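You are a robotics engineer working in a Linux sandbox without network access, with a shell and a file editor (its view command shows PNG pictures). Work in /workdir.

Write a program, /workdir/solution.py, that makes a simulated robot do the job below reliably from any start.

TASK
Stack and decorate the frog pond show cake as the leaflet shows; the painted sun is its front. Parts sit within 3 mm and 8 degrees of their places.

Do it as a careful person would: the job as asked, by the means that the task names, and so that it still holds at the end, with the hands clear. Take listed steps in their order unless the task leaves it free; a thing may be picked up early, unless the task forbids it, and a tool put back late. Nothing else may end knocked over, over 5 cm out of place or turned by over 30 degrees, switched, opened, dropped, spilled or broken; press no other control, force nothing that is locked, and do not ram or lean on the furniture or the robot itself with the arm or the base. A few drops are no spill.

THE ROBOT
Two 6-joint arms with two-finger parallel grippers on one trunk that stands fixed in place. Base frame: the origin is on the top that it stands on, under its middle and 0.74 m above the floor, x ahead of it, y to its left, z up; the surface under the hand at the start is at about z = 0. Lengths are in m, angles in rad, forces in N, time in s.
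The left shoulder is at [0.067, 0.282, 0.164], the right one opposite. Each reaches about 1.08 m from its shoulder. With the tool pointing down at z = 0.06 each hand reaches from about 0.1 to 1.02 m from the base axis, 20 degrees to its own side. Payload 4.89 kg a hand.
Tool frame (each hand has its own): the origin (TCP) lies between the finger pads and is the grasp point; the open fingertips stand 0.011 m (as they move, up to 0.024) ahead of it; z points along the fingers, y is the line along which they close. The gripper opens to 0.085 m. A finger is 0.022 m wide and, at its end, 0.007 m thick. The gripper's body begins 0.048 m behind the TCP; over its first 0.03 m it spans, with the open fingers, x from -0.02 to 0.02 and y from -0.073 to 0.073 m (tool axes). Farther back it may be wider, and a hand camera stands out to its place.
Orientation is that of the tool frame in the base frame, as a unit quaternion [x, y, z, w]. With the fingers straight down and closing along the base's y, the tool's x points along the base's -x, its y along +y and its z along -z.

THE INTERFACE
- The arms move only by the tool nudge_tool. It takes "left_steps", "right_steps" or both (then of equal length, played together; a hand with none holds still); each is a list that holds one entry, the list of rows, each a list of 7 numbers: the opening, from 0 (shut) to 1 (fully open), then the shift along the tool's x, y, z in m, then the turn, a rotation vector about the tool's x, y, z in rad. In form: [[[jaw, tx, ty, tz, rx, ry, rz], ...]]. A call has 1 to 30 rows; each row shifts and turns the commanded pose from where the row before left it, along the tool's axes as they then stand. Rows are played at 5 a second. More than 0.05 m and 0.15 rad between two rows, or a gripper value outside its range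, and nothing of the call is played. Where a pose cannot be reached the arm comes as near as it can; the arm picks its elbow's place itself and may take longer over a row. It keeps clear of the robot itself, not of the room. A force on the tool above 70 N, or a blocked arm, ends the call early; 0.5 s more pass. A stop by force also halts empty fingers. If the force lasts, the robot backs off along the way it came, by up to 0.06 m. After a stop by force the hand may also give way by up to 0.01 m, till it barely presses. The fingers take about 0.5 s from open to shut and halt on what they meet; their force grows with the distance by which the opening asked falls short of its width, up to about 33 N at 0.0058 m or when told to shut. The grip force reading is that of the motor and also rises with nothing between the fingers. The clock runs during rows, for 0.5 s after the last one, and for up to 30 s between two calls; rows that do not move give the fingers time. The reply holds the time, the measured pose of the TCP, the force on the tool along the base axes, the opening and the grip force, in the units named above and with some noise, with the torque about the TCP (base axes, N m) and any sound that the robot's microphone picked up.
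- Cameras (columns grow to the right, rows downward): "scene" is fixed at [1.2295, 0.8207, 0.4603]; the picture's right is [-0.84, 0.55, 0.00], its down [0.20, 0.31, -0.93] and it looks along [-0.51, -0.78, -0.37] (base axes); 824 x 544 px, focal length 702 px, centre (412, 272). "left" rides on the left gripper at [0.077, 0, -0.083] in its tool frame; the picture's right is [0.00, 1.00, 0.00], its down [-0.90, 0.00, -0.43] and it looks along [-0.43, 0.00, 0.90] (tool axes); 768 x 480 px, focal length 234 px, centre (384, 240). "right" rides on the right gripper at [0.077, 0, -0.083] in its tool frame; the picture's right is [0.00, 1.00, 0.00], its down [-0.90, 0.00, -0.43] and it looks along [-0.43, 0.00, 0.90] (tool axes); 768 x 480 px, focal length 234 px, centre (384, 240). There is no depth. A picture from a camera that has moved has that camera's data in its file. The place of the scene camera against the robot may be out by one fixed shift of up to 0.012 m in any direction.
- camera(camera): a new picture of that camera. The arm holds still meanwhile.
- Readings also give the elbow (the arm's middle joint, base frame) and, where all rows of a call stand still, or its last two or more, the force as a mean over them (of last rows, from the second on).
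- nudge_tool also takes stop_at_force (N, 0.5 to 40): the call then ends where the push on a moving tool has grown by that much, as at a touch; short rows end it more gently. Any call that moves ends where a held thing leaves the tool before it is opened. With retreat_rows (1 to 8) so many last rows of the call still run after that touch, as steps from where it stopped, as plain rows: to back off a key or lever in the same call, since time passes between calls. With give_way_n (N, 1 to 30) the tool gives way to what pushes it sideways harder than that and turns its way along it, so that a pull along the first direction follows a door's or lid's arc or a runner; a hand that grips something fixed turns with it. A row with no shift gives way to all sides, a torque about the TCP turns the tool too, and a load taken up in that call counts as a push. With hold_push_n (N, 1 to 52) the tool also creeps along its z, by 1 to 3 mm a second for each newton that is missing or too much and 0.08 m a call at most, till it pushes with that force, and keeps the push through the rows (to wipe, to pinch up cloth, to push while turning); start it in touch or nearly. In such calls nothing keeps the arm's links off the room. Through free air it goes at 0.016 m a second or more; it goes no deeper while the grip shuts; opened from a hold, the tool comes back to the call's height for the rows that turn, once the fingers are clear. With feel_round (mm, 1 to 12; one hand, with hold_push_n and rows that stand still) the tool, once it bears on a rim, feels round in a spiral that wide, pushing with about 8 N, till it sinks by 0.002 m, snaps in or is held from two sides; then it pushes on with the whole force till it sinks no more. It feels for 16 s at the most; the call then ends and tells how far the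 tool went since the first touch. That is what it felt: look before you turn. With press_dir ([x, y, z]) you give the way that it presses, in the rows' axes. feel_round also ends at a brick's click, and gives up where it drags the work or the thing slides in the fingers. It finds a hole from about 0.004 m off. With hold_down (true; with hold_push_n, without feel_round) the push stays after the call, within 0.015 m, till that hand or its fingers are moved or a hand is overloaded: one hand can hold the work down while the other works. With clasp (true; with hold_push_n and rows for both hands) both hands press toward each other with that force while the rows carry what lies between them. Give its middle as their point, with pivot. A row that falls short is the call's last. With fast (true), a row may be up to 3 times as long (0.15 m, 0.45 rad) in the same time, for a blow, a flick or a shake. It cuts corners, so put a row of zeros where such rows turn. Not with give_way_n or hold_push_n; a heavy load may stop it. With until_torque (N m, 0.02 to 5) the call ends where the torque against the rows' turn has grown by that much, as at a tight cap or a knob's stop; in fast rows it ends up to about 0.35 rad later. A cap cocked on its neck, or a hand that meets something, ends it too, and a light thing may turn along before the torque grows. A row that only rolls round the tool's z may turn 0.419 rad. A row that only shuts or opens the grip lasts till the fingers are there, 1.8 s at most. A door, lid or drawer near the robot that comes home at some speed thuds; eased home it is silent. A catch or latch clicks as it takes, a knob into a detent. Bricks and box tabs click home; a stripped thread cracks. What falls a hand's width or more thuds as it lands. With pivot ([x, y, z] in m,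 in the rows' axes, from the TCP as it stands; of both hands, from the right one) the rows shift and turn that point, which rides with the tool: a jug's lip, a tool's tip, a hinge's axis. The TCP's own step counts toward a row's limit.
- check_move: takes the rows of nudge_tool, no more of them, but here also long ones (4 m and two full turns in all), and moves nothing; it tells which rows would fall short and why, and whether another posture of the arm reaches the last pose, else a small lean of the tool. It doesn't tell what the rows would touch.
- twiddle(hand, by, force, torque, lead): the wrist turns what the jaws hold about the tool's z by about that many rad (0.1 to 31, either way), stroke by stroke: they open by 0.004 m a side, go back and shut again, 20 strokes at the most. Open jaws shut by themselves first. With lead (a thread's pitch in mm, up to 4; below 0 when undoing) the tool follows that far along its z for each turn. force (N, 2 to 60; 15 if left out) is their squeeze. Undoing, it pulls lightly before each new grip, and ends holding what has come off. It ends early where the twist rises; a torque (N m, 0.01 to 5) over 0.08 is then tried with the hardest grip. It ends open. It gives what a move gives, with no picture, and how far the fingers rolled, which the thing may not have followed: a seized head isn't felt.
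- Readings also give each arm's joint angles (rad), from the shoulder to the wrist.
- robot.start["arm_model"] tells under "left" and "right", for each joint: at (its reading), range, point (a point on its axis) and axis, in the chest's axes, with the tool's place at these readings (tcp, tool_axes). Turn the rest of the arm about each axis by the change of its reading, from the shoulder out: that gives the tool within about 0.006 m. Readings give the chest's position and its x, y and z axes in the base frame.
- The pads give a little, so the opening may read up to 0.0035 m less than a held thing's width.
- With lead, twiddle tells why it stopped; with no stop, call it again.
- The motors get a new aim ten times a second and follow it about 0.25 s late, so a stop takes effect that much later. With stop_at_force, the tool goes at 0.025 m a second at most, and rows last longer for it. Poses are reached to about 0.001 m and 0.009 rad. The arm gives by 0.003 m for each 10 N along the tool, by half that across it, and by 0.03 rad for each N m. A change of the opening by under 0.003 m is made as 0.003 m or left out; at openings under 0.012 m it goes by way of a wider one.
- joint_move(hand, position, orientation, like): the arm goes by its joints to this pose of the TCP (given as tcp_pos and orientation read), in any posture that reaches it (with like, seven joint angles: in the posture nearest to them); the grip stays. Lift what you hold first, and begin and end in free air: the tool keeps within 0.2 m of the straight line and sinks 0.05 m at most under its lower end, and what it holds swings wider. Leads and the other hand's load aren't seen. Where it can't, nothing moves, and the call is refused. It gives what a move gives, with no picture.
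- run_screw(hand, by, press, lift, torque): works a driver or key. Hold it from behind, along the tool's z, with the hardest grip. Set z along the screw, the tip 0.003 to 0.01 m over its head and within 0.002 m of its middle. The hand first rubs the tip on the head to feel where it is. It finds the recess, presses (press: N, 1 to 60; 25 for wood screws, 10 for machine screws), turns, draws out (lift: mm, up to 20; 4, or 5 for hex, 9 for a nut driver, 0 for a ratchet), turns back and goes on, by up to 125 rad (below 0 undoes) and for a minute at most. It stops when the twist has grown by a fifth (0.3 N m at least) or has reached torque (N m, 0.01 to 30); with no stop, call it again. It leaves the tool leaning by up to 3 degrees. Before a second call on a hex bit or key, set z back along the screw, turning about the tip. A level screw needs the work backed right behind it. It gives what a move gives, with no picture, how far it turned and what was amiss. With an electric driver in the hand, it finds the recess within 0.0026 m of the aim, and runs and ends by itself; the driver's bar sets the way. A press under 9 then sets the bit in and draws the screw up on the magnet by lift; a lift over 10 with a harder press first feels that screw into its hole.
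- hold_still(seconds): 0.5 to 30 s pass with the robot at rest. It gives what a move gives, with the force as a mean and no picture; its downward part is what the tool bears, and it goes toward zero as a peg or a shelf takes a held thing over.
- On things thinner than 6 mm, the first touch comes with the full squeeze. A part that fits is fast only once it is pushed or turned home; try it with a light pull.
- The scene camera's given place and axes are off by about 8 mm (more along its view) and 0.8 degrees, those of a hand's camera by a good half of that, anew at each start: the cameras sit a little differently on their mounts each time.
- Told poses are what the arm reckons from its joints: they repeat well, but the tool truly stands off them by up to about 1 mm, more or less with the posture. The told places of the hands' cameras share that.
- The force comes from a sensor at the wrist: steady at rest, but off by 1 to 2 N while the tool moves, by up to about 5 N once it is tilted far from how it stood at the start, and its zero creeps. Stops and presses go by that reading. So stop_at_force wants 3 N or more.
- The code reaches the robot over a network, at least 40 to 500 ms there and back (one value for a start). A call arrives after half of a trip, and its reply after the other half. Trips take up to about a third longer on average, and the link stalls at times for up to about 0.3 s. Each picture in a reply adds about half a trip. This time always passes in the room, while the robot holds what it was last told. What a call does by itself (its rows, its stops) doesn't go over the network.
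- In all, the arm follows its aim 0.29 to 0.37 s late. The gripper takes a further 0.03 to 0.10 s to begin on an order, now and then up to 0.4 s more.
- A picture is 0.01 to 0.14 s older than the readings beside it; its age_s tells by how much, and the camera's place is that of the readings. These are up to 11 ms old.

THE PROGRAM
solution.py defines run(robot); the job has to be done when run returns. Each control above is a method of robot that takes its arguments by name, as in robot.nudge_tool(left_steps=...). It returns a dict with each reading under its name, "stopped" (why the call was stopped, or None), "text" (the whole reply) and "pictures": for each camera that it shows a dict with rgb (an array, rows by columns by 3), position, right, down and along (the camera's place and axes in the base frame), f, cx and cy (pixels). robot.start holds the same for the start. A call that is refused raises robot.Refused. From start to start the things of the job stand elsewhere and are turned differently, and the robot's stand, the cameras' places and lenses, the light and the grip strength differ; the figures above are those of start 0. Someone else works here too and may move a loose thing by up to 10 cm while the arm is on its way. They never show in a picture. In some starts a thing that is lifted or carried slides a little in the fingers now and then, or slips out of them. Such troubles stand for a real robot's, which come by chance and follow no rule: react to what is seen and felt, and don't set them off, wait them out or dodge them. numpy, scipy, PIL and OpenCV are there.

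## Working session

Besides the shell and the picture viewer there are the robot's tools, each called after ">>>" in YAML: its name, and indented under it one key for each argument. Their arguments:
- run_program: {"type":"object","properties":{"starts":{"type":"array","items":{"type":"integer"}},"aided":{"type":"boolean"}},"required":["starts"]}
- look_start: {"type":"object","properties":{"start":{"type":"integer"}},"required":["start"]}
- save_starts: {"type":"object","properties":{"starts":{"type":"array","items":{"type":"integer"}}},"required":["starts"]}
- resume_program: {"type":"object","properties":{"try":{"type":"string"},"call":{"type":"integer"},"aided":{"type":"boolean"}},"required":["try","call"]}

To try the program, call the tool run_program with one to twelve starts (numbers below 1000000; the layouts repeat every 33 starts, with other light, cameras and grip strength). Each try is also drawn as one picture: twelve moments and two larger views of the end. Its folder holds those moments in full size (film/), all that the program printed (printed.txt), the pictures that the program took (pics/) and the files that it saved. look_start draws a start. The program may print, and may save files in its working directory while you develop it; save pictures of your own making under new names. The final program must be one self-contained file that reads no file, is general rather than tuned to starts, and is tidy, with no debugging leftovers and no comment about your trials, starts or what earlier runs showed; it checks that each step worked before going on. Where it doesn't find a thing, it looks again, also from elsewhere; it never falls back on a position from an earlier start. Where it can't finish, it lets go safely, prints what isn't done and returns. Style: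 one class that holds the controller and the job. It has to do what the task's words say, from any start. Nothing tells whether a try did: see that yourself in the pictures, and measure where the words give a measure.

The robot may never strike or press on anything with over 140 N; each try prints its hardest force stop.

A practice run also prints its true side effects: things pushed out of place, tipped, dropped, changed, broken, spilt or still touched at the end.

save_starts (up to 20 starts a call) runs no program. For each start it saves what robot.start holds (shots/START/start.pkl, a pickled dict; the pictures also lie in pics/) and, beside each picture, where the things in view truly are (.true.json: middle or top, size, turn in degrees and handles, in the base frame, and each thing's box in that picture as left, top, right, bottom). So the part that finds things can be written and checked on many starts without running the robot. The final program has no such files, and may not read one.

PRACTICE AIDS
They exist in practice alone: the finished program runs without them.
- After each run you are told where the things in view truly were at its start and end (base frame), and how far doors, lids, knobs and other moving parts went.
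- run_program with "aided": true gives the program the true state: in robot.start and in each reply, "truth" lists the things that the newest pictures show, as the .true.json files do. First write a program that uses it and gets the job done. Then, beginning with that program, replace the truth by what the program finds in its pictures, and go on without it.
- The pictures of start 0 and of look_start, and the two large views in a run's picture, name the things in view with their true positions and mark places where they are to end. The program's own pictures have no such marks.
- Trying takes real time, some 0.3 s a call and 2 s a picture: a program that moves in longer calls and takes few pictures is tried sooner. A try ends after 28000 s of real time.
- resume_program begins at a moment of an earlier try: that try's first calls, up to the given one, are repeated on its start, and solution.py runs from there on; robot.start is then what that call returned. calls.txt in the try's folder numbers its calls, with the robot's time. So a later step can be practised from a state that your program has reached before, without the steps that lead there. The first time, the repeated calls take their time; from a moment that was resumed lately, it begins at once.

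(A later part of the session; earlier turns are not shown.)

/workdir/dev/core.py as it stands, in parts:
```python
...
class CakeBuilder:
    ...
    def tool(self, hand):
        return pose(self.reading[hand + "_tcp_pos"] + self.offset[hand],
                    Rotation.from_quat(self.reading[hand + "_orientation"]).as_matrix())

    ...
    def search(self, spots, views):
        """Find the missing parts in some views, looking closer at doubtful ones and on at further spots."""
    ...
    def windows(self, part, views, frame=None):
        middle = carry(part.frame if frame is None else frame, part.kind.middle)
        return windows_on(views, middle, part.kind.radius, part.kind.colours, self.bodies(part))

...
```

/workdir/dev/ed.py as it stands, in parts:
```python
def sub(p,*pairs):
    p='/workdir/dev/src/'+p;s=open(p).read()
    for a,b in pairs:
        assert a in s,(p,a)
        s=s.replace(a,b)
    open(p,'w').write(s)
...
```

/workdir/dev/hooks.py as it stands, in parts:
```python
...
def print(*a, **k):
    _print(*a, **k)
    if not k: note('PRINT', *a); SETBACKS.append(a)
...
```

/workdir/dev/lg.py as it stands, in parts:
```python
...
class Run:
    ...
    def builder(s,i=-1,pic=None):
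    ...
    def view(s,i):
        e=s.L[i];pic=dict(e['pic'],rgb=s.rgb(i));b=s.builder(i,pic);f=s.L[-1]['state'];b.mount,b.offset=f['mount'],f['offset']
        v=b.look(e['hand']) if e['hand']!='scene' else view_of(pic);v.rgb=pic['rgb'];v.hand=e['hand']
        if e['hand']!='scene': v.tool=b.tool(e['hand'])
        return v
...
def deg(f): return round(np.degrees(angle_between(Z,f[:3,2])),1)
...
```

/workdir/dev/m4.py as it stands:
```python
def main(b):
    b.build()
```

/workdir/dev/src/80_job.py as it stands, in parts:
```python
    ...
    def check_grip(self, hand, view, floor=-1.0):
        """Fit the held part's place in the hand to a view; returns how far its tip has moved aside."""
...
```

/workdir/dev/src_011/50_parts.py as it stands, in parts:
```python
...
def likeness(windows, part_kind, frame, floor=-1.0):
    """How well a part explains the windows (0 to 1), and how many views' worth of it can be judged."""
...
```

View /workdir/v/a.png

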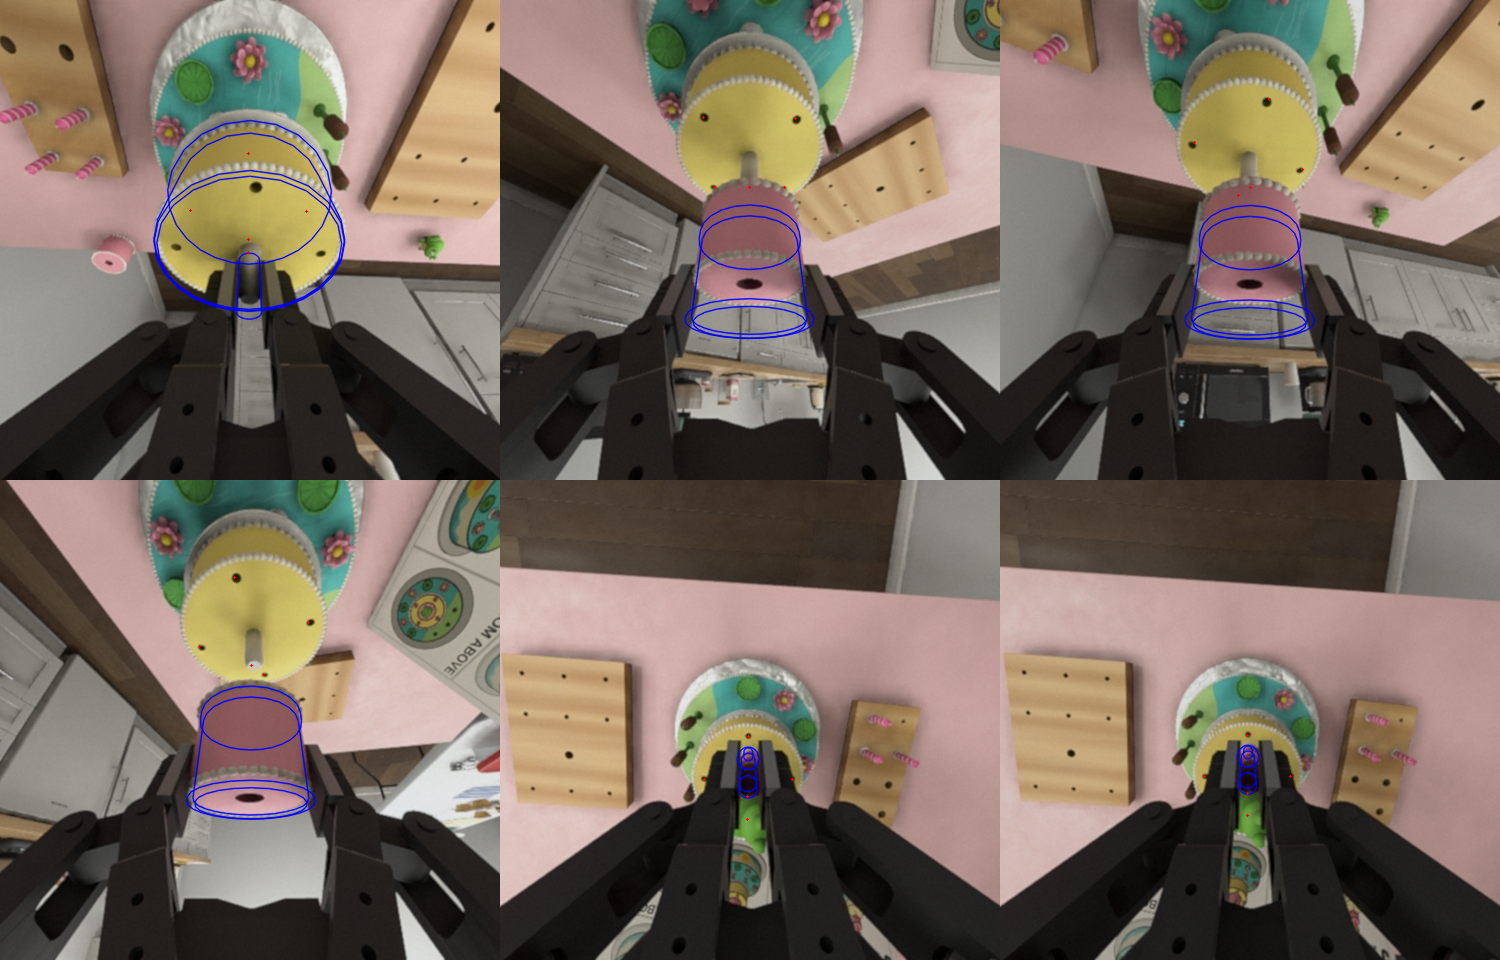

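```bash
cd /workdir/dev; cat src/50_parts.py; cat src/75_watch.py
```

```text
# ---------------------------------------------------------------- finding parts

WINDOW, FINE = 64, 3


def lens(view):
    return np.array([[view.f, 0, view.centre[0]], [0, view.f, view.centre[1]], [0, 0, 1]])


def telling(view, shape, step, colours, bodies, middle=None):
    """Per colour, the pixels (every `step`th) where known solids neither show it nor hide `middle`."""
    origin = view.frame[:3, 3]
    rows, columns = np.mgrid[step // 2:shape[0]:step, step // 2:shape[1]:step]
    rays = np.column_stack([columns.ravel(), rows.ravel(), np.ones(rows.size)])
    rays = rays @ (view.frame[:3, :3] @ np.linalg.inv(lens(view))).T
    rays /= np.linalg.norm(rays, axis=1, keepdims=True)
    depth = np.full(len(rays), np.inf)
    tells = np.tile([colour in ("green", "magenta", "crimson") for colour in colours], (len(rays), 1))
    for body in bodies:
        way = body.frame[:3, 3] - origin
        near = np.flatnonzero(way @ way - (rays @ way) ** 2 < (body.reach + 0.004) ** 2)
        if not len(near):
            continue
        distance = entry(body, origin, rays[near], 2 * MM)
        first = distance < depth[near]
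        hides = middle is not None and np.diff(
            distance_to(body, np.array([middle, middle + MM * unit(origin - middle)])))[0] < 0
        depth[near[first]] = distance[first]
        tells[near[first]] = [not hides and colour not in body.colours for colour in colours]
    return tells.reshape(*rows.shape, len(colours))


def shrunk(image):
    return cv2.resize(image, (WINDOW, WINDOW), interpolation=cv2.INTER_AREA).reshape(WINDOW, WINDOW, -1)


def window_on(view, middle, radius, colours, bodies):
    """A close-up from a view round a point: its camera, its colour mattes and where they count."""
    size, way = WINDOW * FINE, middle - view.frame[:3, 3]
    window = Record(frame=pose(view.frame[:3, 3], swing(view.frame[:3, 2], way) @ view.frame[:3, :3]),
                    f=size / 2 * np.linalg.norm(way) / radius, centre=np.full(2, (size - 1) / 2),
                    colours=colours)
    warp = lens(view) @ view.frame[:3, :3].T @ window.frame[:3, :3] @ np.linalg.inv(lens(window))
    colour, free, unclipped = (
        cv2.warpPerspective(image, warp, (size, size), flags=cv2.INTER_LINEAR | cv2.WARP_INVERSE_MAP)
        for image in (view.colour, view.free, view.unclipped))
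    window.seen = shrunk(np.dstack([matte(colour, name) for name in colours]))
    sound = shrunk(np.dstack([free & unclipped if name in ("white", "rose", "magenta") else free for name in colours]))
    window.counts = (telling(window, (size, size), FINE, colours, bodies, middle) & (sound > 0)).astype(np.float32)
    return window


def windows_on(views, middle, radius, colours, bodies, most=4):
    """Close-ups round a point from the nearest views that show it."""
    views = [view for view in views if shows(view, middle, reach=radius / 3)]
    views.sort(key=lambda view: np.linalg.norm(view.frame[:3, 3] - middle))
    return [window_on(view, middle, radius + 8 * MM, colours, bodies) for view in views[:most]]


def drawn(window, part_kind, frame, floor):
    """The mattes that a part would show in a window; what lies below `floor` is hidden."""
    image = np.zeros((WINDOW * FINE, WINDOW * FINE, len(window.colours)), np.uint8)
    points = carry(frame, part_kind.points)
    points[:, 2] = np.maximum(points[:, 2], floor)
    pixels = project(window, points)
    distances = np.linalg.norm(carry(frame, part_kind.middles) - window.frame[:3, 3], axis=1)
    for index in np.argsort(-distances):
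        _, colour, share = part_kind.shapes[index]
        paint(image, pixels[part_kind.spans[index]], [255 * share * (name == colour) for name in window.colours])
    return shrunk(image) * np.float32(1 / 255)


def likeness(windows, part_kind, frame, floor=-1.0):
    """How well a part explains the windows (0 to 1), and how many views' worth of it can be judged."""
    common = either = judged = 0.0
    for window in windows:
        model = drawn(window, part_kind, frame, floor)
        near = cv2.dilate(model.max(2), np.ones((9, 9)))[..., None] > 0.3
        common += (np.minimum(model, window.seen) * window.counts).sum()
        either += (np.maximum(model, window.seen * near) * window.counts).sum()
        judged += (model * window.counts).sum() / max(model.sum(), 1)
    return common / max(either, 1), judged


def freedom(shifts=(), turns=()):
    """Ways for a part to move, as rows of shift and turn; each is given as (direction, leeway)."""
    return np.array([np.append(axis * leeway, (0, 0, 0)) for axis, leeway in shifts]
                    + [np.append((0, 0, 0), axis * leeway) for axis, leeway in turns])


def fit_part(windows, part_kind, frame, ways, floor=-1.0, blurs=(3, 3, 2, 2, 1.2, 1.2, 1.2), pivot=None):
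    """Move a part's frame in the given ways until its drawing matches the windows."""
    pivot = carry(frame, part_kind.middle) if pivot is None else pivot
    probes = 0.6 * MM / (np.linalg.norm(ways[:, :3], axis=1)
                         + np.linalg.norm(ways[:, 3:], axis=1) * part_kind.radius / 2)

    def moved(amounts):
        change = amounts @ ways
        return pose(pivot + change[:3], turn(change[3:])) @ pose(-pivot) @ frame

    def misfit(amounts, blur):
        trial = moved(amounts)
        return np.concatenate([
            cv2.GaussianBlur((drawn(window, part_kind, trial, floor) - window.seen) * window.counts,
                             (0, 0), blur).ravel() for window in windows])

    amounts = np.zeros(len(ways))
    for blur in blurs:
        here = misfit(amounts, blur)
        slopes = np.array([(misfit(amounts + step, blur) - misfit(amounts - step, blur)) / (2 * step.sum())
                           for step in np.diag(probes)])
        curvature = slopes @ slopes.T + np.eye(len(ways))
        step = np.linalg.solve(curvature, -slopes @ here - amounts)
        step /= max(1, np.abs(step / probes).max() / (4 * blur))
        amounts = min((amounts + step * size for size in (0.4, 1, 2)),
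                      key=lambda trial: (misfit(trial, blur) ** 2).sum() + trial @ trial)
    return moved(amounts)


def any_way(part_kind, frame, shift=0.02, rise=0.02, tilt=0.5):
    first, second, axis = frame[:3, :3].T
    turns = [(Z, 0.5), (unit(np.cross(axis, Z)), tilt)] if abs(axis[2]) < 0.9 else [(first, tilt), (second, tilt)]
    return freedom([(X, shift), (Y, shift), (Z, rise)], turns + [(axis, 0.5)] * (not part_kind.round))


def lowest(part_kind, frame):
    """The height at which a part touches what it rests on."""
    points = part_kind.balls[:, :3] if abs(frame[2, 2]) > 0.9 or abs(frame[2, 2]) < 0.1 else part_kind.points
    return carry(frame, points)[:, 2].min()


def attitudes(part_kind):
    """The ways in which a part may have come to rest."""
    spins = [np.eye(3)] if part_kind.round else [turn(Z * spin) for spin in np.arange(8) * np.pi / 4]
    return spins + [turn(Z * yaw) @ turn(Y * np.radians(tilt)) @ spin for tilt in part_kind.lying
                    for yaw in np.arange(1 if tilt == 180 else 8) * np.pi / 4 for spin in spins]


def recognise(views, point, kinds, bodies, ground, again=True):
    """The kind and frame of the part that best explains the views round a point, and how well."""
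    colours = tuple(dict.fromkeys(colour for part_kind in kinds for colour in part_kind.colours))
    witnesses = windows_on(views, point, max(part_kind.radius for part_kind in kinds) * 1.2, colours, bodies, 6)
    windows = witnesses[:3]
    if not windows:
        return None
    floor, ray = ground(point), unit(point - windows[0].frame[:3, 3])
    results = []
    for part_kind in kinds:
        def resting(rotation, depth=0.0):
            frame = pose(point - part_kind.seen_at * rotation[:, 2], rotation)
            return shifted(frame, ray * (floor - depth - lowest(part_kind, frame)) / min(ray[2], -0.4))

        guesses = [resting(rotation) for rotation in attitudes(part_kind)]
        guesses += [resting(guess[:3, :3], part_kind.peg) for guess in guesses if floor > 0.02 and guess[2, 2] > 0.99]
        guesses.sort(key=lambda guess: -likeness(windows, part_kind, guess, floor)[0] - 0.3 * (abs(guess[2, 2]) > 0.99))
        for guess in guesses[:6 if part_kind.round else 16]:
            ways = any_way(part_kind, guess, rise=0.002, tilt=0.1)
            frame = fit_part(windows, part_kind, guess, ways, floor, (3, 3, 2, 1.2))
            score, judged = likeness(witnesses, part_kind, frame, floor)
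            score = score * min(judged / 0.6, 1) + min(part_kind.doubt / 2, 0.1) * (frame[2, 2] > 0.98)
            results.append(Record(kind=part_kind, frame=frame, score=score))
    best = max(results, key=lambda result: result.score)
    centre = carry(best.frame, Z * best.kind.seen_at)
    if again and best.score > 0.3 and (abs(ground(centre) - floor) > 0.004 or np.linalg.norm(centre - point) > 0.012):
        return recognise(views, centre, kinds, bodies, ground, again=False)
    return best


def blobs(views, colour, bodies):
    """Points where a colour shows that known solids do not explain, the surest first."""
    masks = []
    for view in views:
        tells = telling(view, view.free.shape, 3, (colour, "table"), bodies).all(2).astype(np.uint8)
        tells = cv2.erode(cv2.resize(tells, view.free.shape[::-1], interpolation=cv2.INTER_NEAREST), np.ones((3, 3)))
        masks.append(((tells & view.free) > 0, opened(matte(view.colour, colour) * view.unclipped > 0.5, 3)))
    heights = np.arange(0.004, 0.1, 0.003)
    found = []
    for view, (tells, shown) in zip(views, masks):
        _, _, stats, centres = cv2.connectedComponentsWithStats((tells & shown).astype(np.uint8))
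        for area, centre in zip(stats[1:, 4], centres[1:]):
            ray = sight(view, centre)
            if ray[2] > -0.35:
                continue
            reach = min(view.frame[2, 3] / -ray[2], *(entry(body, view.frame[:3, 3], ray[None], 0)[0] for body in bodies))
            distances = reach + heights / ray[2]
            size = area * (distances[5] / view.f) ** 2 * (ray @ view.frame[:3, 2]) ** 3
            if size < 50 * MM ** 2:
                continue
            points = view.frame[:3, 3] + np.outer(distances, ray)
            votes = -0.6 * heights - 2.0 * np.abs(heights - 0.025)
            for other, (other_tells, other_shown) in zip(views, masks):
                if other is not view:
                    pixels = project(other, points)[:, ::-1].T
                    counts, agrees = (ndimage.map_coordinates(mask.view(np.uint8), pixels, order=0)
                                      for mask in (other_tells, other_shown))
                    votes = votes + counts * (1.5 * agrees - 0.5)
            votes = ndimage.gaussian_filter1d(votes, 1.5, mode="nearest")
            found.append((votes.max() + size / 0.0005, points[votes.argmax()]))
    return [point for weight, point in sorted(found, key=lambda item: -item[0]) if weight > -0.2]


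    # ------------------------------------------------------------ keeping track

    def loose(self):
        return [part for part in self.parts if not part.placed and all(part is not held for held in self.held.values())]

    def known(self, part):
        return any(part is other for other in self.parts)

    def forget(self, part):
        point = carry(part.frame, part.kind.middle)
        self.last_seen = np.append(point[:2], self.ground(point))
        self.parts = [other for other in self.parts if other is not part]

    def windows(self, part, views, frame=None):
        middle = carry(part.frame if frame is None else frame, part.kind.middle)
        return windows_on(views, middle, part.kind.radius, part.kind.colours, self.bodies(part))

    def cake_strayed(self, view):
        """Whether a view shows the pond where the cake should not be."""
        tells = telling(view, view.free.shape, 4, ("teal",), self.bodies())[..., 0] & (view.free[2::4, 2::4] > 0)
        stray = opened(tells & (matte(view.colour[2::4, 2::4], "teal") > 0.5), 3)
        return stray.sum() * (4 * (view.frame[2, 3] - CAKE_TOP) / view.f) ** 2 > 400 * MM ** 2

    def move_cake(self, frame):
        """Note a new frame for the cake and for all that it bears."""
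        change = frame @ inverse(self.cake.frame)
        for thing in [self.cake] + [part for part in self.parts if part.placed]:
            thing.frame = change @ thing.frame

    def find_cake_again(self, hand, view):
        """Find the cake in this view or, failing that, from straight above."""
        for attempt in range(4):
            frame, found = cake_in(view, heading(self.cake.frame), self.marks)
            if frame is not None and len(found) < 3:
                frame, found = max([(frame, found), cake_in(view, None, self.marks)], key=lambda fit: len(fit[1]) >= 4)
            if frame is not None and (attempt or len(found) >= 3):
                self.move_cake(pose((*frame[:2, 3], CAKE_TOP), (frame if len(found) >= 3 else self.cake.frame)[:3, :3]))
                if not self.cake_strayed(view) and (len(found) >= 3 or attempt == 3):
                    return
            self.shift(hand, Z * 0.02, still=0)
            view, = self.look_at(hand, self.cake.frame[:3, 3], distance=0.4 - 0.05 * attempt) or [self.look(hand)]
        raise Setback("the cake is not to be seen")

    def check_supports(self, hand, views):
        """Place the cake and the boards anew where these views show them elsewhere."""
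        for view in views:
            for board in self.boards:
                frame = find_board([view], board)
                if frame is not None and len(spot_holes([view], frame, board.holes, 2 * MM)) >= 4:
                    board.frame = frame
            if self.cake_strayed(view):
                self.find_cake_again(hand, view)

    def watch(self, hand):
        """A new view; whatever it shows to have been moved is looked for again."""
        view = self.look(hand)
        if self.cake_strayed(view):
            self.find_cake_again(hand, view)
        for part in self.loose():
            if np.linalg.norm((part.frame - view.frame)[:3, 3]) < 0.3:
                score, judged = likeness(self.windows(part, [view]), part.kind, part.frame, self.ground_of(part))
                if judged > 0.7 and score < 0.15:
                    self.forget(part)
        return view

    def refit(self, part, views):
        """Fit a known part to close views; False if they do not show it there."""
        part_kind = part.kind

        def fitted(start):
            windows, floor = self.windows(part, views, start), self.ground(carry(start, Z * part_kind.seen_at))
            if not windows:
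                return 0, start
            free = fit_part(windows, part_kind, start, any_way(part_kind, start, rise=0.003, tilt=0.15), floor)
            score, judged = likeness(windows, part_kind, free, floor)
            fits = [(score - part_kind.doubt, free)]
            for frame in (free, start):
                off, tilt = min((abs(angle_between(Z, frame[:3, 2]) - tilt), tilt) for tilt in np.radians((0, *part_kind.lying)))
                if (part_kind.round or not tilt) and (len(fits) == 1 or fits[1][0] < fits[0][0]):
                    rest = self.at_rest(part_kind, windows, frame, tilt, floor)
                    fits.append((likeness(windows, part_kind, rest, floor)[0] + (frame is free and off < 0.09), rest))
            frame = max(fits, key=lambda fit: fit[0])[1]
            return max(score, likeness(windows, part_kind, frame, floor)[0]) * min(judged / 0.4, 1), frame

        score, frame = fitted(part.frame)
        if score < part_kind.sure + 0.1:
            guess = recognise(views, carry(frame, Z * part_kind.seen_at), kinds_showing(part_kind.signs[0]),
                              self.bodies(part), self.ground)
            if guess and guess.kind is not part_kind and guess.score > score + 0.06:
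                return False
            other = fitted(guess.frame) if guess and guess.kind is part_kind else (0, None)
            if other[0] > score + 0.03:
                score, frame = other
        if score < part_kind.likeness:
            return False
        part.score, part.frame = score, frame
        return part_kind is not MIDDLE_TIER or self.fit_tier(part, views)

    def at_rest(self, part_kind, windows, frame, tilt, floor):
        """The best fit of a part that rests at a given tilt, on the floor or in a hole in it."""
        point, axis = carry(frame, Z * part_kind.seen_at), frame[:3, 2]
        ray, lies = unit(point - windows[0].frame[:3, 3]), abs(np.cos(tilt)) < 0.9
        rotation = turn(Z * (np.arctan2(axis[1], axis[0]) if lies else heading(frame))) @ turn(Y * tilt)
        holes = [carry(base.frame, hole[:3]) for base in self.boards for hole in base.holes]
        holes += [carry(self.cake.frame, hole[:3]) for hole in CAKE_HOLES + CANDLE_HOLES + [FROG_HOLE, DOWEL_TOP]]
        ways = freedom([(X, 0.02), (Y, 0.02)], [(Z, 0.5)] * int(lies or not part_kind.round))
        fits = []
        for foot in [floor] + [floor - part_kind.peg] * int(floor > 0.02 and not tilt):
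            start = pose(point - part_kind.seen_at * rotation[:, 2], rotation)
            start = shifted(start, ray * (foot - lowest(part_kind, start)) / min(ray[2], -0.4))
            start = shifted(start, Z * (foot - lowest(part_kind, start)))
            fit = fit_part(windows, part_kind, start, ways, floor, (3, 2, 1.2, 1.2, 1.2))
            in_hole = np.linalg.norm(np.array(holes) - (*fit[:2, 3], floor), axis=1).min() < 4 * MM
            fits.append((likeness(windows, part_kind, fit, floor)[0] + 0.25 * (foot < floor and in_hole), fit))
        return max(fits, key=lambda item: item[0])[1]

    def fit_tier(self, part, views):
        """Place the middle tier exactly, and find its turn, by its candle holes."""
        fits = [fit_holes(views, spun(part.frame, yaw), TIER_HOLES, (0.006, 0.002), (0.01, 0.01, 0.0003, 0.3))
                for yaw in np.radians(range(0, 90, 10))]
        frame, found = max(fits, key=lambda fit: len(fit[1]))
        if len(found) >= 3:
            part.frame = frame
        return len(found) >= 3
```

```bash
cd /workdir/dev; sed -n 1,175p src/30_models.py
```

```text
# ---------------------------------------------------------------- the things of the job

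# A colour is a box in (log red/green, log blue/green, brightness), each taken against the
# table's pink, with the softness of its edges.
COLOURS = {
    "green": ((-9, -0.28), (-9, -0.22), (0.0, 9), 0.20),
    "magenta": ((0.15, 0.5), (-0.01, 0.25), (0.08, 9), 0.10),
    "crimson": ((0.33, 9), (0.16, 9), (-1, 9), 0.12),
    "white": ((-0.42, -0.055), (-0.13, 0.14), (0.0, 9), 0.06),
    "brown": ((0.11, 9), (-9, -0.09), (0.0, 0.62), 0.08),
    "teal": ((-9, -0.5), (-0.13, 0.12), (0.3, 9), 0.05),
    "yellow": ((-0.26, -0.02), (-9, -0.28), (0.4, 9), 0.05),
    "rose": ((0.075, 9), (-0.01, 9), (0.0, 9), 0.05),
    "pond": ((-9, -0.24), (-9, 9), (0.3, 9), 0.05),
    "wood": ((-0.06, 0.16), (-9, -0.17), (0.4, 9), 0.03),
    "table": ((-0.07, 0.09), (-0.07, 0.07), (0.3, 9), 0.02),
}
ALL_COLOURS = tuple(COLOURS)


def holes_round(radius, degrees, bore, height=0.0):
    """Holes on a circle, each as (x, y, z, radius)."""
    return [(*(radius * level(np.radians(angle)) + Z * height), bore) for angle in degrees]


NARROW_BORE, WIDE_BORE = 0.0032, 0.0062

# The cake's frame lies in its top, with y toward the bank and the sun at -y.
CAKE_TOP, CAKE_RADIUS, DRUM_RADIUS = 0.082, 0.096, 0.121
BANK = holes_round(0.068, range(38, 143, 26), 0.03)
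PILLAR_HOLES = holes_round(0.0396, (45, 135, 225, 315), WIDE_BORE)
PAD_HOLES = holes_round(0.077, (0, 216, 288), NARROW_BORE)
LILY_HOLES = holes_round(0.077, (180, 252, 324), NARROW_BORE)
BULRUSH_HOLES = holes_round(0.077, (90, 58, 122), NARROW_BORE)
CAKE_HOLES = PILLAR_HOLES + PAD_HOLES + LILY_HOLES + BULRUSH_HOLES
PILLAR_TOPS = holes_round(0.0396, (45, 135, 225, 315), 0.0052, 0.050)
TIER_HOLES = holes_round(0.040, (0, 90, 180, 270), NARROW_BORE, 0.062)
CANDLE_HOLES = holes_round(0.040, (0, 90, 180, 270), NARROW_BORE, 0.104)
FROG_HOLE = (0, 0, 0.150, WIDE_BORE)
DOWEL_TOP = (0, 0, 0.135)
LEAFLET_SIZE, LEAFLET_LEAN = (0.424, 0.306), np.radians(30)
BOARDS = [
    Record(half=(0.119, 0.089), height=0.024,
           holes=[(x, y, 0, NARROW_BORE) for x in (-0.093, 0.031, 0.093) for y in (-0.062, 0, 0.062)]
           + [(-0.031, 0, 0, WIDE_BORE)]),
    Record(half=(0.104, 0.049), height=0.028,
           holes=[(x, y, 0, WIDE_BORE if x < 0 else NARROW_BORE)
                  for x in (-0.081, -0.027, 0.027, 0.081) for y in (-0.027, 0.027)])]


def turned(colour, *profile, share=1.0):
    """A convex turned shape from (radius, height) pairs in mm."""
    return np.vstack([ring(radius, height) for radius, height in profile]) * MM, colour, share


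def egg(colour, middle, radii, share=1.0):
    """An ellipsoid, in mm."""
    ball = np.vstack([ring(np.cos(a), np.sin(a), 14) for a in np.linspace(-1.4, 1.4, 8)])
    return (ball * radii + middle) * MM, colour, share


def peg(radius, length):
    return turned("white", (radius * 0.6, 0), (radius, 3.5), (radius, length))


SPINS = np.radians(np.arange(0, 360, 15))
LEANS = np.arange(-180, 180, 15)


def grips_of(leans=LEANS, slides=(0, -6, 6), shares=(1, 0.6, 0.3)):
    """Grips as (effort, lean of the part in the hand, slide along the pads, share of the full depth)."""
    return sorted((1.2 * min(lean ** 2, 1.2 * abs(lean)) + 0.03 * abs(slide) + 1.2 * (1 - share), lean, slide * MM, share)
                  for lean in np.radians(leans) for slide in slides for share in shares)


FINE_GRIPS = grips_of(range(-180, 180, 5), (0, -4, 4, -8, 8))


def handle_of(width, height, depth, *grips):
    """A place to grip a part: its width, its height on the part and how far the fingertips go past it, in mm."""
    return Record(width=width * MM, height=height * MM, depth=depth * MM, grips=grips_of(*grips))


PEG_HANDLE = handle_of(6, 5.5, 6, np.union1d(LEANS, (-140, -130, -125, 125, 130, 140)), (0, -4, 4, -7, 7))


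def kind(name, colours, shapes, hull, sure=0.6, **more):
    """A kind of part: its look, its hull as cylinders (radius, from, to) in mm, and a likeness that leaves no doubt."""
    hull = np.array(hull) * MM
    points = np.vstack([shape[0] for shape in shapes])
    ends = np.cumsum([0] + [len(shape[0]) for shape in shapes])
    middle = Z * hull[:, 2].max() / 2
    skin = np.vstack([ring(radius, height, 8 + int(radius / MM)) for radius, low, high in hull
                      for height in np.linspace(low, high, 2 + int((high - low) / 0.008))])
    return Record(name=name, colours=colours, shapes=shapes, hull=hull, points=points, middle=middle,
                  balls=bunched(np.column_stack([skin, np.zeros(len(skin))])),
                  spans=[slice(*span) for span in zip(ends, ends[1:])],
                  middles=np.array([shape[0].mean(0) for shape in shapes]),
                  radius=np.linalg.norm(points - middle, axis=1).max(), height=hull[:, 2].max(),
                  sure=sure, likeness=0.75 * sure,
                  **{"round": True, "signs": colours[:1], "doubt": 0.06, "bore": NARROW_BORE, **more})


PILLAR = kind(
    "pillar", ("white",),
    [turned("white", (3, 0), (4.7, 3.5), (4.7, 18)), turned("white", (10.3, 18), (10.3, 21.7)),
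     turned("white", (6.2, 21.7), (6.2, 58.4)), turned("white", (9.5, 58.4), (9.5, 68.2))],
    [(6, 0, 18), (10.5, 18, 22), (7.5, 22, 56), (10, 56, 68)], seen_at=36 * MM, lying=(90,),
    sure=0.72, handle=handle_of(20.4, 62, 10), peg=18 * MM, bore=WIDE_BORE)
PAD = kind(
    "lily pad", ("green", "white"),
    [peg(3, 18), turned("green", (10, 18), (14.6, 20.3), (15.2, 28.2))],
    [(3, 0, 18), (15.5, 18, 28)], seen_at=23 * MM, lying=(57, 90, 180),
    sure=0.75, handle=handle_of(30.6, 24, 3.4), peg=18 * MM)
LILY = kind(
    "water lily", ("magenta", "green", "white"),
    [peg(2.6, 18), turned("green", (5.3, 18), (10.9, 23.2), (10.9, 24)),
     turned("magenta", (8.6, 23.4), (11.8, 25.9), (11.8, 27.7)),
     turned("magenta", (7, 27.7), (10.5, 32.5)), egg(None, (0, 0, 31.1), (5.6, 5.6, 1))],
    [(3, 0, 18), (14, 18, 35)], seen_at=27 * MM, lying=(65, 90, 180),
    sure=0.55, signs=("magenta", "green"), handle=handle_of(28, 26, 5), peg=18 * MM)
BULRUSH = kind(
    "bulrush", ("brown", "green"),
    [turned(None, (1.8, 0), (3, 3.5), (3, 16)), turned("green", (4.7, 16), (4.7, 17.9), (1.5, 24)),
     turned("green", (1.5, 24), (1.5, 52.8)), turned("brown", (3, 52.8), (5.5, 56.4), (5.5, 79.3), (3, 82.9)),
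     turned("green", (1.2, 82.9), (0.7, 90.1))],
    [(3, 0, 16), (6, 16, 22), (3, 22, 52), (6, 52, 82), (1.5, 82, 91)], seen_at=67 * MM, lying=(90,),
    sure=0.42, handle=handle_of(12.5, 68, 12), peg=16 * MM)
CANDLE = kind(
    "candle", ("crimson",),
    [peg(3, 13), turned("white", (6.5, 13), (7, 17.4)), turned("crimson", (4.2, 18.5), (4.2, 52.3), share=0.62),
     turned("crimson", (4.2, 52.3), (4.2, 58.6))],
    [(3, 0, 13), (7, 13, 18), (5, 18, 59), (1, 59, 62)], seen_at=37 * MM, lying=(92,),
    sure=0.45, peg=13 * MM,
    handle=handle_of(10.1, 51, 12, np.union1d(LEANS, range(-35, 36, 5)), (0, -4, 4, -8, 8), (1, 0.6, 0.3, 0)))
FROG = kind(
    "frog", ("green",),
    [peg(6, 14), egg("green", (0, 4.1, 25.6), (15.2, 13.9, 8.9)), egg("green", (0, -5.5, 33.8), (14, 11.2, 7.8))]
    + [shape for side in (-1, 1) for shape in (
        egg("green", (side * 7.5, -6.2, 43.2), 3.9), egg("white", (side * 7.5, -10.8, 43.5), 2.2),
        egg("green", (side * 12.7, 4.2, 18.9), (5.1, 10.6, 5.8)), egg("green", (side * 9.8, -11.6, 15), (4.5, 4.5, 3)))],
    [(6, 0, 12), (19, 12, 34), (15, 34, 48)], seen_at=28 * MM, lying=(75,),
    sure=0.68, handle=handle_of(35.3, 26, 8), peg=12 * MM, bore=WIDE_BORE, round=False)
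MIDDLE_TIER = kind(
    "middle tier", ("yellow",),
    [turned("white", (56, 8), (56, 11.7)), turned("yellow", (50.4, 11.7), (50.4, 59.5), share=0.5),
     turned("white", (49.8, 59.5), (49.8, 61.4)), turned("yellow", (48.2, 61.4), (48.2, 62)),
     turned("white", (5.5, 62), (5.5, 93.5))],
    [(46, 0, 8), (56, 8, 15), (52, 15, 63), (6, 63, 93)], seen_at=58 * MM, lying=(),
    handle=handle_of(12, 80, 11), peg=8 * MM, bore=None, doubt=1)
SMALL_TIER = kind(
    "small tier", ("rose",),
    [turned("white", (26.5, 0), (26.5, 5)), turned("rose", (24.9, 5), (24.9, 43.8)),
     turned("white", (27.2, 43.8), (27.2, 45.3)), turned("rose", (23.8, 45.3), (23.8, 46))],
    [(27, 0, 46)], seen_at=34 * MM, lying=(90,),
    handle=handle_of(54.3, 30, 10), peg=31 * MM, bore=None, doubt=0.1)
STOCK = [(MIDDLE_TIER, 1), (SMALL_TIER, 1), (BULRUSH, 3), (CANDLE, 4), (PILLAR, 4),
         (LILY, 3), (PAD, 3), (FROG, 1)]


def kinds_showing(colour):
    return [part_kind for part_kind, _ in STOCK if colour in part_kind.signs]


def hull_of(part_kind, frame):
    colours = {shape[1] for shape in part_kind.shapes if shape[1]}
    if colours & {"magenta", "rose", "crimson"}:
        colours |= {"magenta", "rose"}
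    colours.add("teal")
    return [solid(frame @ pose(Z * (low + high) / 2), (radius, (high - low) / 2), tuple(colours))
            for radius, low, high in part_kind.hull]


def upright(frame):
    return frame[2, 2] > 0.9
```

```bash
cd /workdir/dev; python - <<'E'
from ed import *
sub('50_parts.py',('colour in ("green", "magenta", "crimson") for','colour in ("green", "magenta", "crimson", "rose") for'))
E
sh mk.sh m4.py; cat > d2.py <<'E'
from lg import *
r=Run('017_start60')
for i in (83,84,85,90):
    v=r.view(i);b=r.builder(i);h=v.hand;p=b.held[h]
    f0=v.tool@p.in_hand
    w=b.windows(p,[v],f0); print(likeness(w,p.kind,f0))
    try: b.check_grip(h,v)
    except Setback as e: print(e)
    f1=v.tool@p.in_hand
    print(i,(f1-f0)[:3,3]*1e3,deg(f1),p.score, v.tool[:3,:3].T@(f1-f0)[:3,3]*1e3)
E
python d2.py; sed -n 420,440p ../runs/017_start60/calls.txt | cut -c1-200; sed -n '/def pick(/,/def holds/p' src/80_job.py
```

```text
(np.float32(0.53636384), np.float32(0.96297735))
83 [ -0.113    0.1036 -19.5538] 0.4 0.9465567 [ 9.6662  0.2418 16.9964]
(np.float32(0.5370912), np.float32(0.9581493))
84 [ -0.0705   0.2237 -19.3703] 0.2 0.9382504 [ 9.6866  0.2496 16.7741]
(np.float32(0.5400516), np.float32(0.9592927))
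85 [  0.1343   0.6026 -18.3227] 0.5 0.92852056 [ 9.1198  0.5728 15.8935]
(np.float32(0.66088325), np.float32(0.96024495))
90 [ 0.4573 -0.1001 -5.0693] 0.3 0.88686424 [ 2.5249 -0.4995  4.3923]
420 854.5 s nudge_tool
421 856.0 s nudge_tool
422 857.4 s nudge_tool
423 858.8 s nudge_tool
424 861.0 s nudge_tool
425 863.2 s nudge_tool
426 864.5 s nudge_tool
427 865.9 s nudge_tool
428 867.3 s nudge_tool
429 868.7 s nudge_tool
430 870.9 s nudge_tool
431 873.1 s nudge_tool
432 874.3 s nudge_tool
433 875.7 s nudge_tool
434 877.1 s nudge_tool
435 878.6 s nudge_tool
436 880.8 s nudge_tool
437 883.0 s nudge_tool
438 884.2 s nudge_tool
439 885.6 s nudge_tool
440 887.0 s nudge_tool
    def pick(self, plan):
        """Look closely at a plan's part, take it and lift it; returns the plan as it was made anew on the way."""
        hand, part, name, views = plan.hand, plan.part, plan.part.kind.name, []
        goal = self.vantage(hand, carry(part.frame, part.kind.middle), yaws=(0.9, -0.9, 0), distance=0.17)
        self.opening[hand] = plan.opening
        for _ in range(5):
            if goal is not None:
                self.travel(hand, goal)
                views = views[-2:] + [self.watch(hand)]
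                if not self.known(part) or not self.refit(part, views):
                    self.forget(part)
                    raise Setback(f"the {name} is not where it was")
                if len(self.missing()) > self.unseen:
                    raise Setback("a part has been moved")
            plan = plan.again()
            if plan is None:
                raise Setback(f"there is no grip on the {name}")
            goal, self.opening[hand] = backed(plan.tool, HOVER), plan.opening
            if len(views) > 1 and len(line(self.tool(hand), goal, 0.012, 0.3)) <= 1:
                break
        self.travel(hand, goal)
        self.move(hand, line(goal, plan.tool, 0.012), stop_at_force=10)
        self.settle(hand, plan.tool, 0.5 * MM)
        self.picked_at = self.tool(hand)
        part.in_hand = part.as_picked = shifted(plan.in_hand, (inverse(self.picked_at) @ plan.tool)[:3, 3] * (1, 0, 1))
        self.held[hand] = part
        self.set_opening(hand, 0)
        if not plan.widths[0] < self.gap(hand) < plan.widths[1]:
            self.release(hand, plan.opening)
            self.forget(part)
            raise Setback(f"what the hand closed on is not as wide as a {name}")
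        self.shift(hand, Z * LIFT, still=0)
        if not self.holds(hand):
            raise Setback(f"the {name} was missed")
        return plan

    def holds(self, hand):
```

```bash
cd /workdir/dev; cat > d3.py <<'E'
import re,glob,collections
tot=collections.Counter();bad=[]
for f in sorted(glob.glob('/workdir/runs/01[1-9]_*/notes.txt')):
    pick=None;grips=[]
    for l in open(f):
        if l.startswith('PICK'): pick=l.strip();grips=[]
        if l.startswith('  grip'): grips.append(re.sub(r'\s+',' ',l[7:].strip()))
        m=re.match(r'  in (\[.*?\]) F .* calls (\d+)',l)
        if m and pick:
            k=re.search(r'(left|right) ([a-z ]+) \[',pick);tot[k[2]]+=1
            if int(m[2])>11: bad.append((k[2],f[14:26],k[1],re.search(r'lean.*gap',pick)[0],m[1],m[2],grips[-1:]))
print(tot)
for b in sorted(bad): print(*b)
E
python d3.py; grep -A4 "PICK.*right" ../runs/017_start60/notes.txt | grep "PICK\| in \|grip" | cut -c1-130 | head -20
```

```text
Counter({'candle': 107, 'pillar': 92, 'lily pad': 60, 'water lily': 53, 'bulrush': 52, 'frog': 18, 'middle tier': 17, 'small tier': 17})
bulrush 011_start42/ left lean 0 spin 90 gap [ 4.1  2.  -2.1] 45 ['pic84 [-0. -0.1 0.6] [0. 0. 0.] sc 0.73']
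candle 011_start35/ right lean 15 spin 90 gap [-0.5 -1.  -1.9] 38 ['pic98 [ 0.4 -0.1 -1.6] [0. 0. 0.] sc 0.67']
candle 011_start35/ right lean 15 spin 90 gap [0.6 1.  1.1] 16 ['pic113 [0. 0.1 0.1] [-0. -0. 0.] sc 0.73']
candle 011_start35/ right lean 15 spin 90 gap [1.8 0.  1.3] 12 ['pic103 [0. 0. 0.] [0. 0. 0.] sc 0.71']
candle 011_start38/ right lean 15 spin 90 gap [1.1 1.6 0.9] 19 ['pic100 [-0.2 -0. -0.6] [-0. -0. 0.] sc 0.69']
candle 011_start38/ right lean 15 spin 90 gap [1.9 0.5 0.9] 12 ['pic95 [-0.1 0.1 -0.2] [ 0. -0. -0.] sc 0.64']
candle 011_start39/ left lean 15 spin 90 gap [ 1.2 -0.7  3.9] 12 ['pic109 [-0.1 0.1 0.3] [-0. -0. -0.] sc 0.67']
candle 011_start39/ right lean 0 spin 90 gap [ 1.6 -0.6  0.9] 12 ['pic125 [-0. -0.1 0.6] [0. 0. 0.] sc 0.68']
candle 011_start39/ right lean 0 spin 90 gap [ 1.8  0.5 -0.6] 13 ['pic138 [0. 0.1 0.3] [-0. 0. 0.] sc 0.68']
candle 011_start39/ right lean 0 spin 90 gap [ 1.8 -0.  -0.2] 13 ['pic99 [ 0. -0.1 -1.3] [ 0. -0. -0.] sc 0.71']
candle 011_start39/ right lean 0 spin 90 gap [ 2.   0.9 -0.5] 13 ['pic120 [ 0. -0.2 -0.2] [ 0. -0. 0.] sc 0.71']
candle 011_start39/ right lean 15 spin 90 gap [0.3 1.2 0.4] 18 ['pic104 [-0.4 0.1 -1.3] [-0. 0. 0.] sc 0.69']
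candle 011_start41/ left lean 15 spin 90 gap [-1.8 -2.5  0.6] 92 ['pic101 [-0. -0.1 -0. ] [ 0. -0. -0.] sc 0.61']
candle 011_start41/ right lean 0 spin 90 gap [ 1.8 -0.1 -2.5] 14 ['pic135 [ 0. -0.2 -0.8] [ 0. 0. -0.] sc 0.64']
candle 011_start41/ right lean 0 spin 90 gap [ 1.8 -0.2 -0.9] 14 ['pic125 [ 0. -0.2 0.1] [ 0. 0. -0.] sc 0.64']
candle 011_start41/ right lean 0 spin 90 gap [ 1.9 -0.1 -0.9] 15 ['pic175 [ 0. -0.1 -0.3] [ 0. -0. 0.] sc 0.65']
candle 011_start41/ right lean 0 spin 90 gap [ 2.  -0.1 -0.7] 12 ['pic170 [ 0. -0.1 -0.1] [ 0. -0. 0.] sc 0.63']
candle 011_start41/ right lean 0 spin 90 gap [ 2.  -0.3 -1. ] 13 ['pic140 [ 0. 0. -0.3] [-0. -0. -0.] sc 0.65']
candle 011_start41/ right lean 0 spin 90 gap [ 2.1 -0.2 -0.5] 13 ['pic130 [ 0. -0.3 0.4] [ 0.1 0. -0. ] sc 0.62']
candle 011_start41/ right lean 0 spin 90 gap [ 2.2 -0.1 -0.8] 13 ['pic110 [ 0. -0. 0.] [-0. 0. -0.] sc 0.64']
candle 011_start41/ right lean 0 spin 90 gap [ 2.2 -0.1 -1.4] 14 ['pic155 [ 0. -0. 0.] [-0. 0. -0.] sc 0.64']
candle 011_start41/ right lean 0 spin 90 gap [ 2.2 -0.3 -2. ] 14 ['pic115 [ 0. 0.2 -0.3] [-0. 0. -0.] sc 0.61']
candle 011_start41/ right lean 0 spin 90 gap [ 2.3  0.  -1.4] 12 ['pic165 [-0. -0.1 -0.5] [ 0. -0. 0.] sc 0.63']
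candle 011_start41/ right lean 0 spin 90 gap [ 2.3 -0.1  0.2] 12 ['pic145 [ 0. -0.1 0.7] [-0. 0. -0.] sc 0.65']
candle 011_start41/ right lean 0 spin 90 gap [ 2.4  0.6 -0.9] 14 ['pic160 [-0. -0.2 0.6] [ 0. -0. 0.] sc 0.63']
candle 011_start41/ right lean 0 spin 90 gap [ 2.4 -0.  -1.6] 14 ['pic184 [ 0. -0.1 0. ] [ 0. 0. -0.] sc 0.64']
candle 011_start41/ right lean 0 spin 90 gap [ 2.5  0.  -0.8] 14 ['pic150 [-0. -0.2 0.5] [0. 0. 0.] sc 0.64']
candle 011_start41/ right lean 0 spin 90 gap [ 2.6 -0.1 -0.5] 13 ['pic120 [0. 1. 0.1] [-0.1 -0. -0. ] sc 0.62']
candle 011_start41/ right lean 15 spin 90 gap [ 1.9 -0.2  0.6] 13 ['pic88 [-0.3 -0.4 -1.1] [ 0. 0. -0.] sc 0.69']
candle 011_start41/ right lean 15 spin 90 gap [0.5 1.7 0.5] 18 ['pic93 [-0.2 -0. -0.7] [-0. 0. 0.] sc 0.69']
candle 011_start42/ right lean 15 spin 90 gap [ 2.3  0.6 -0.7] 15 ['pic175 [-0.2 -0.1 -0.7] [ 0. 0. -0.] sc 0.68']
candle 011_start42/ right lean 15 spin 90 gap [ 2.3 -0.1 -0.1] 13 ['pic160 [0. 0.1 0. ] [-0. -0. 0.] sc 0.67']
candle 011_start42/ right lean 15 spin 90 gap [1.4 1.8 0.3] 19 ['pic131 [ 0. -0.1 0.1] [ 0. 0. -0.] sc 0.71']
candle 011_start42/ right lean 15 spin 90 gap [1.8 0.2 0.2] 12 ['pic150 [0. 0. 0.1] [-0. -0. 0.] sc 0.65']
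candle 011_start42/ right lean 15 spin 90 gap [1.8 0.4 0.2] 15 ['pic155 [ 0. -0.1 0.1] [ 0. -0. -0.] sc 0.67']
candle 011_start42/ right lean 15 spin 90 gap [2.1 0.1 0.3] 12 ['pic140 [ 0.1 -0. 0.4] [ 0. 0. -0.] sc 0.66']
candle 011_start42/ right lean 15 spin 90 gap [2.1 2.1 0.3] 54 ['pic126 [-0.1 -0.1 -0.5] [ 0. -0. -0.] sc 0.71']
candle 011_start42/ right lean 15 spin 90 gap [2.2 0.1 0.4] 13 ['pic165 [0.2 0.2 0.9] [-0. 0. 0.] sc 0.65']
candle 011_start42/ right lean 15 spin 90 gap [2.4 0.3 0.2] 14 ['pic145 [ 0. -0. 0.] [-0. 0. 0.] sc 0.67']
candle 011_start42/ right lean 15 spin 90 gap [2.6 2.2 0.2] 52 ['pic114 [-0.1 0. -0.3] [ 0. -0. -0.] sc 0.7']
candle 011_start43/ right lean 0 spin 90 gap [ 1.2 -0.3 -1.1] 13 ['pic128 [ 0. -0.1 -0.6] [0. 0. 0.] sc 0.67']
candle 011_start43/ right lean 0 spin 90 gap [ 1.5  0.2 -0.7] 15 ['pic159 [ 0. -0.1 -0.1] [ 0. -0. 0.] sc 0.67']
candle 011_start43/ right lean 0 spin 90 gap [ 1.5 -0.1 -0.8] 13 ['pic174 [ 0. 0.2 -0.2] [-0. 0. -0.] sc 0.68']
candle 011_start43/ right lean 0 spin 90 gap [ 1.7 -0.1 -1. ] 13 ['pic94 [-0. 0.3 -0.8] [-0. -0. -0.] sc 0.65']
candle 011_start43/ right lean 0 spin 90 gap [ 1.7 -0.2  0.1] 15 ['pic123 [-0. 0.3 0.6] [-0. 0. -0.] sc 0.65']
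candle 011_start43/ right lean 0 spin 90 gap [ 1.8 -0.1 -0.3] 15 ['pic169 [ 0. -0.1 0.6] [-0. 0. 0.] sc 0.67']
candle 011_start43/ right lean 0 spin 90 gap [ 1.9  0.4 -0.3] 13 ['pic150 [0. 0.3 0.3] [-0. -0. 0.] sc 0.66']
candle 011_start43/ right lean 0 spin 90 gap [ 2.2 -0.6 -0.9] 13 ['pic164 [0. 0.2 0.3] [-0. 0. 0.] sc 0.66']
candle 011_start43/ right lean 0 spin 90 gap [ 2.3 -0.3 -0.7] 14 ['pic133 [ 0. 0.4 -0.1] [-0.1 0. 0. ] sc 0.65']
candle 011_start43/ right lean 15 spin 90 gap [0.9 0.2 0.4] 12 ['pic103 [0. 0. 0.] [0. 0. 0.] sc 0.69']
candle 011_start45/ right lean 0 spin 90 gap [ 0.4  1.6 -1.5] 20 ['pic106 [-0. -0.1 -1. ] [-0. 0. 0.] sc 0.63']
candle 011_start45/ right lean 0 spin 90 gap [2.  0.4 0.1] 13 ['pic101 [-0. -0.2 -1.1] [ 0. -0. 0.] sc 0.67']
candle 011_start45/ right lean 15 spin 90 gap [ 0.8  1.4 -0.3] 20 ['pic111 [0. 0. 0.] [0. 0. 0.] sc 0.68']
candle 011_start45/ right lean 15 spin 90 gap [ 1.8 -0.4  1.6] 12 ['pic121 [0. 0. 0.] [0. 0. 0.] sc 0.69']
candle 015_start51/ left lean 10 spin 90 gap [1.4 1.9 0.6] 17 ['pic95 [-0.2 0. -0.8] [-0. 0. 0.] sc 0.66']
candle 017_start60/ right lean 15 spin 90 gap [-2.9 -0.8 -3.1] 84 ['pic112 [ 0.4 0.1 -1.6] [ 0. -0. 0.] sc 0.64']
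frog 011_start39/ left lean 0 spin 60 gap [ 1.2 -1.   1.4] 14 ['pic94 [0. 0.1 0.2] [-0. -0. -0.1] sc 0.95']
frog 011_start45/ left lean 30 spin -11 gap [ 3.9 -1.3  3.5] 48 ['pic90 [-0.2 -0. -0.3] [ 0.1 -0. 0.2] sc 0.9']
frog 015_start47/ left lean 45 spin -131 gap [ 2.9 -1.1  1.8] 101 ['pic94 [-0. 0. 0.] [ 0.1 -0. 0.1] sc 0.74']
lily pad 011_start40/ right lean 45 spin 90 gap [ 1.  -0.9  2.4] 14 ['pic40 [ 0.5 -0.7 0.5] [ 0.2 -0. -0.2] sc 0.86']
lily pad 011_start43/ left lean 60 spin 90 gap [ 0.5 -0.2  8.6] 12 ['pic36 [-0.5 -0.1 -0.3] [-0. 0. 0.] sc 0.92']
lily pad 017_start60/ left lean 30 spin 90 gap [-0.5  1.7  9. ] 21 ['pic42 [-1. -0.6 1.7] [-0. 0. -0.] sc 0.88']
middle tier 017_start60/ right lean 15 spin 0 gap [ 3.3 -0.5 -0.4] 37 ['pic79 [-0.1 0.1 -0.2] [-0.1 -0. 0. ] sc 0.86']
water lily 011_start36/ left lean 15 spin 90 gap [ 2.9 -0.8  3. ] 44 ['pic68 [0. 0. 0.] [0. 0. 0.] sc 0.6']
water lily 011_start37/ left lean 15 spin 90 gap [0.5 1.5 3.2] 15 ['pic57 [-0.1 -0.6 -0.3] [ 0. 0. -0.] sc 0.63']
water lily 011_start39/ left lean 0 spin 90 gap [ 0.1 -1.8  1.9] 30 ['pic59 [-0. -0.1 0.7] [ 0.2 -0. 0. ] sc 0.59']
water lily 011_start42/ left lean 15 spin 90 gap [ 1.9 -0.5  3.4] 12 ['pic73 [0. 0. 0.] [0. 0. 0.] sc 0.66']
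water lily 015_start50/ left lean 15 spin 90 gap [-1.4 -0.9  4.4] 29 ['pic56 [0. 0. 0.] [0. 0. 0.] sc 0.61']
PICK 42-54 pic20 right pillar [ 677.1 -429.9    0. ] 0.0 sc 0.95 lean 15 spin 90 gap 20.1 Fz -1.2
  grip pic21 [-0.6 -0.1  2.3] [0. 0. 0.] sc 0.97
  in [-0.2  0.6 -2.7] F [ 0.1 -0.5  2.5] calls 7
PICK 66-75 pic24 right pillar [ 788.6 -343.3    0. ] 0.0 sc 0.93 lean 0 spin 90 gap 19.5 Fz -0.6
  grip pic25 [-0.  -0.3  0.4] [ 0.1 -0.   0. ] sc 0.94
  in [ 0.  -0.4 -0.3] F [0.3 0.6 2.3] calls 6
PICK 86-97 pic28 right pillar [ 903.9 -292.2    0. ] 0.0 sc 0.91 lean 15 spin 90 gap 20.1 Fz 0.1
  grip pic29 [ 0.2 -0.4  0.7] [ 0.1  0.  -0. ] sc 0.95
  in [-0.3  0.4 -0.6] F [-0.3 -0.4  2.6] calls 6
PICK 108-119 pic32 right pillar [ 640.1 -126.6    0. ] 0.0 sc 0.87 lean 15 spin 90 gap 20.5 Fz -0.1
  grip pic33 [-0.2  0.2 -0.6] [-0. -0.  0.] sc 0.91
  in [0.2 0.  0.1] F [-1.9  0.9  5.3] calls 8
PICK 350-362 pic76 right middle tier [ 912.3 -439.4   -0.1] 0.0 sc 0.92 lean 15 spin 0 gap 12.1 Fz -3.1
  grip pic78 [ 1.7 -0.3  6.4] [ 0.1  0.  -0. ] sc 0.83
  call 371 STOP stopped in row 6 (right hand): the force on the tool changed by as much as was asked; the commanded pose now lies 
  call 379 STOP stopped in row 6 (right hand): the force on the tool changed by as much as was asked; the commanded pose now lies 
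PICK 406-417 pic82 right small tier [1008.  -224.7    0. ] 0.0 sc 0.95 lean 30 spin 135 gap 53.6 Fz -0.6
  grip pic83 [0. 0. 0.] [0. 0. 0.] sc 0.95
  call 425 STOP stopped in row 8 (right hand): the force on the tool changed by as much as was asked; the commanded pose now lies 
  call 431 STOP stopped in row 7 (right hand): the force on the tool changed by as much as was asked; the commanded pose now lies 
```

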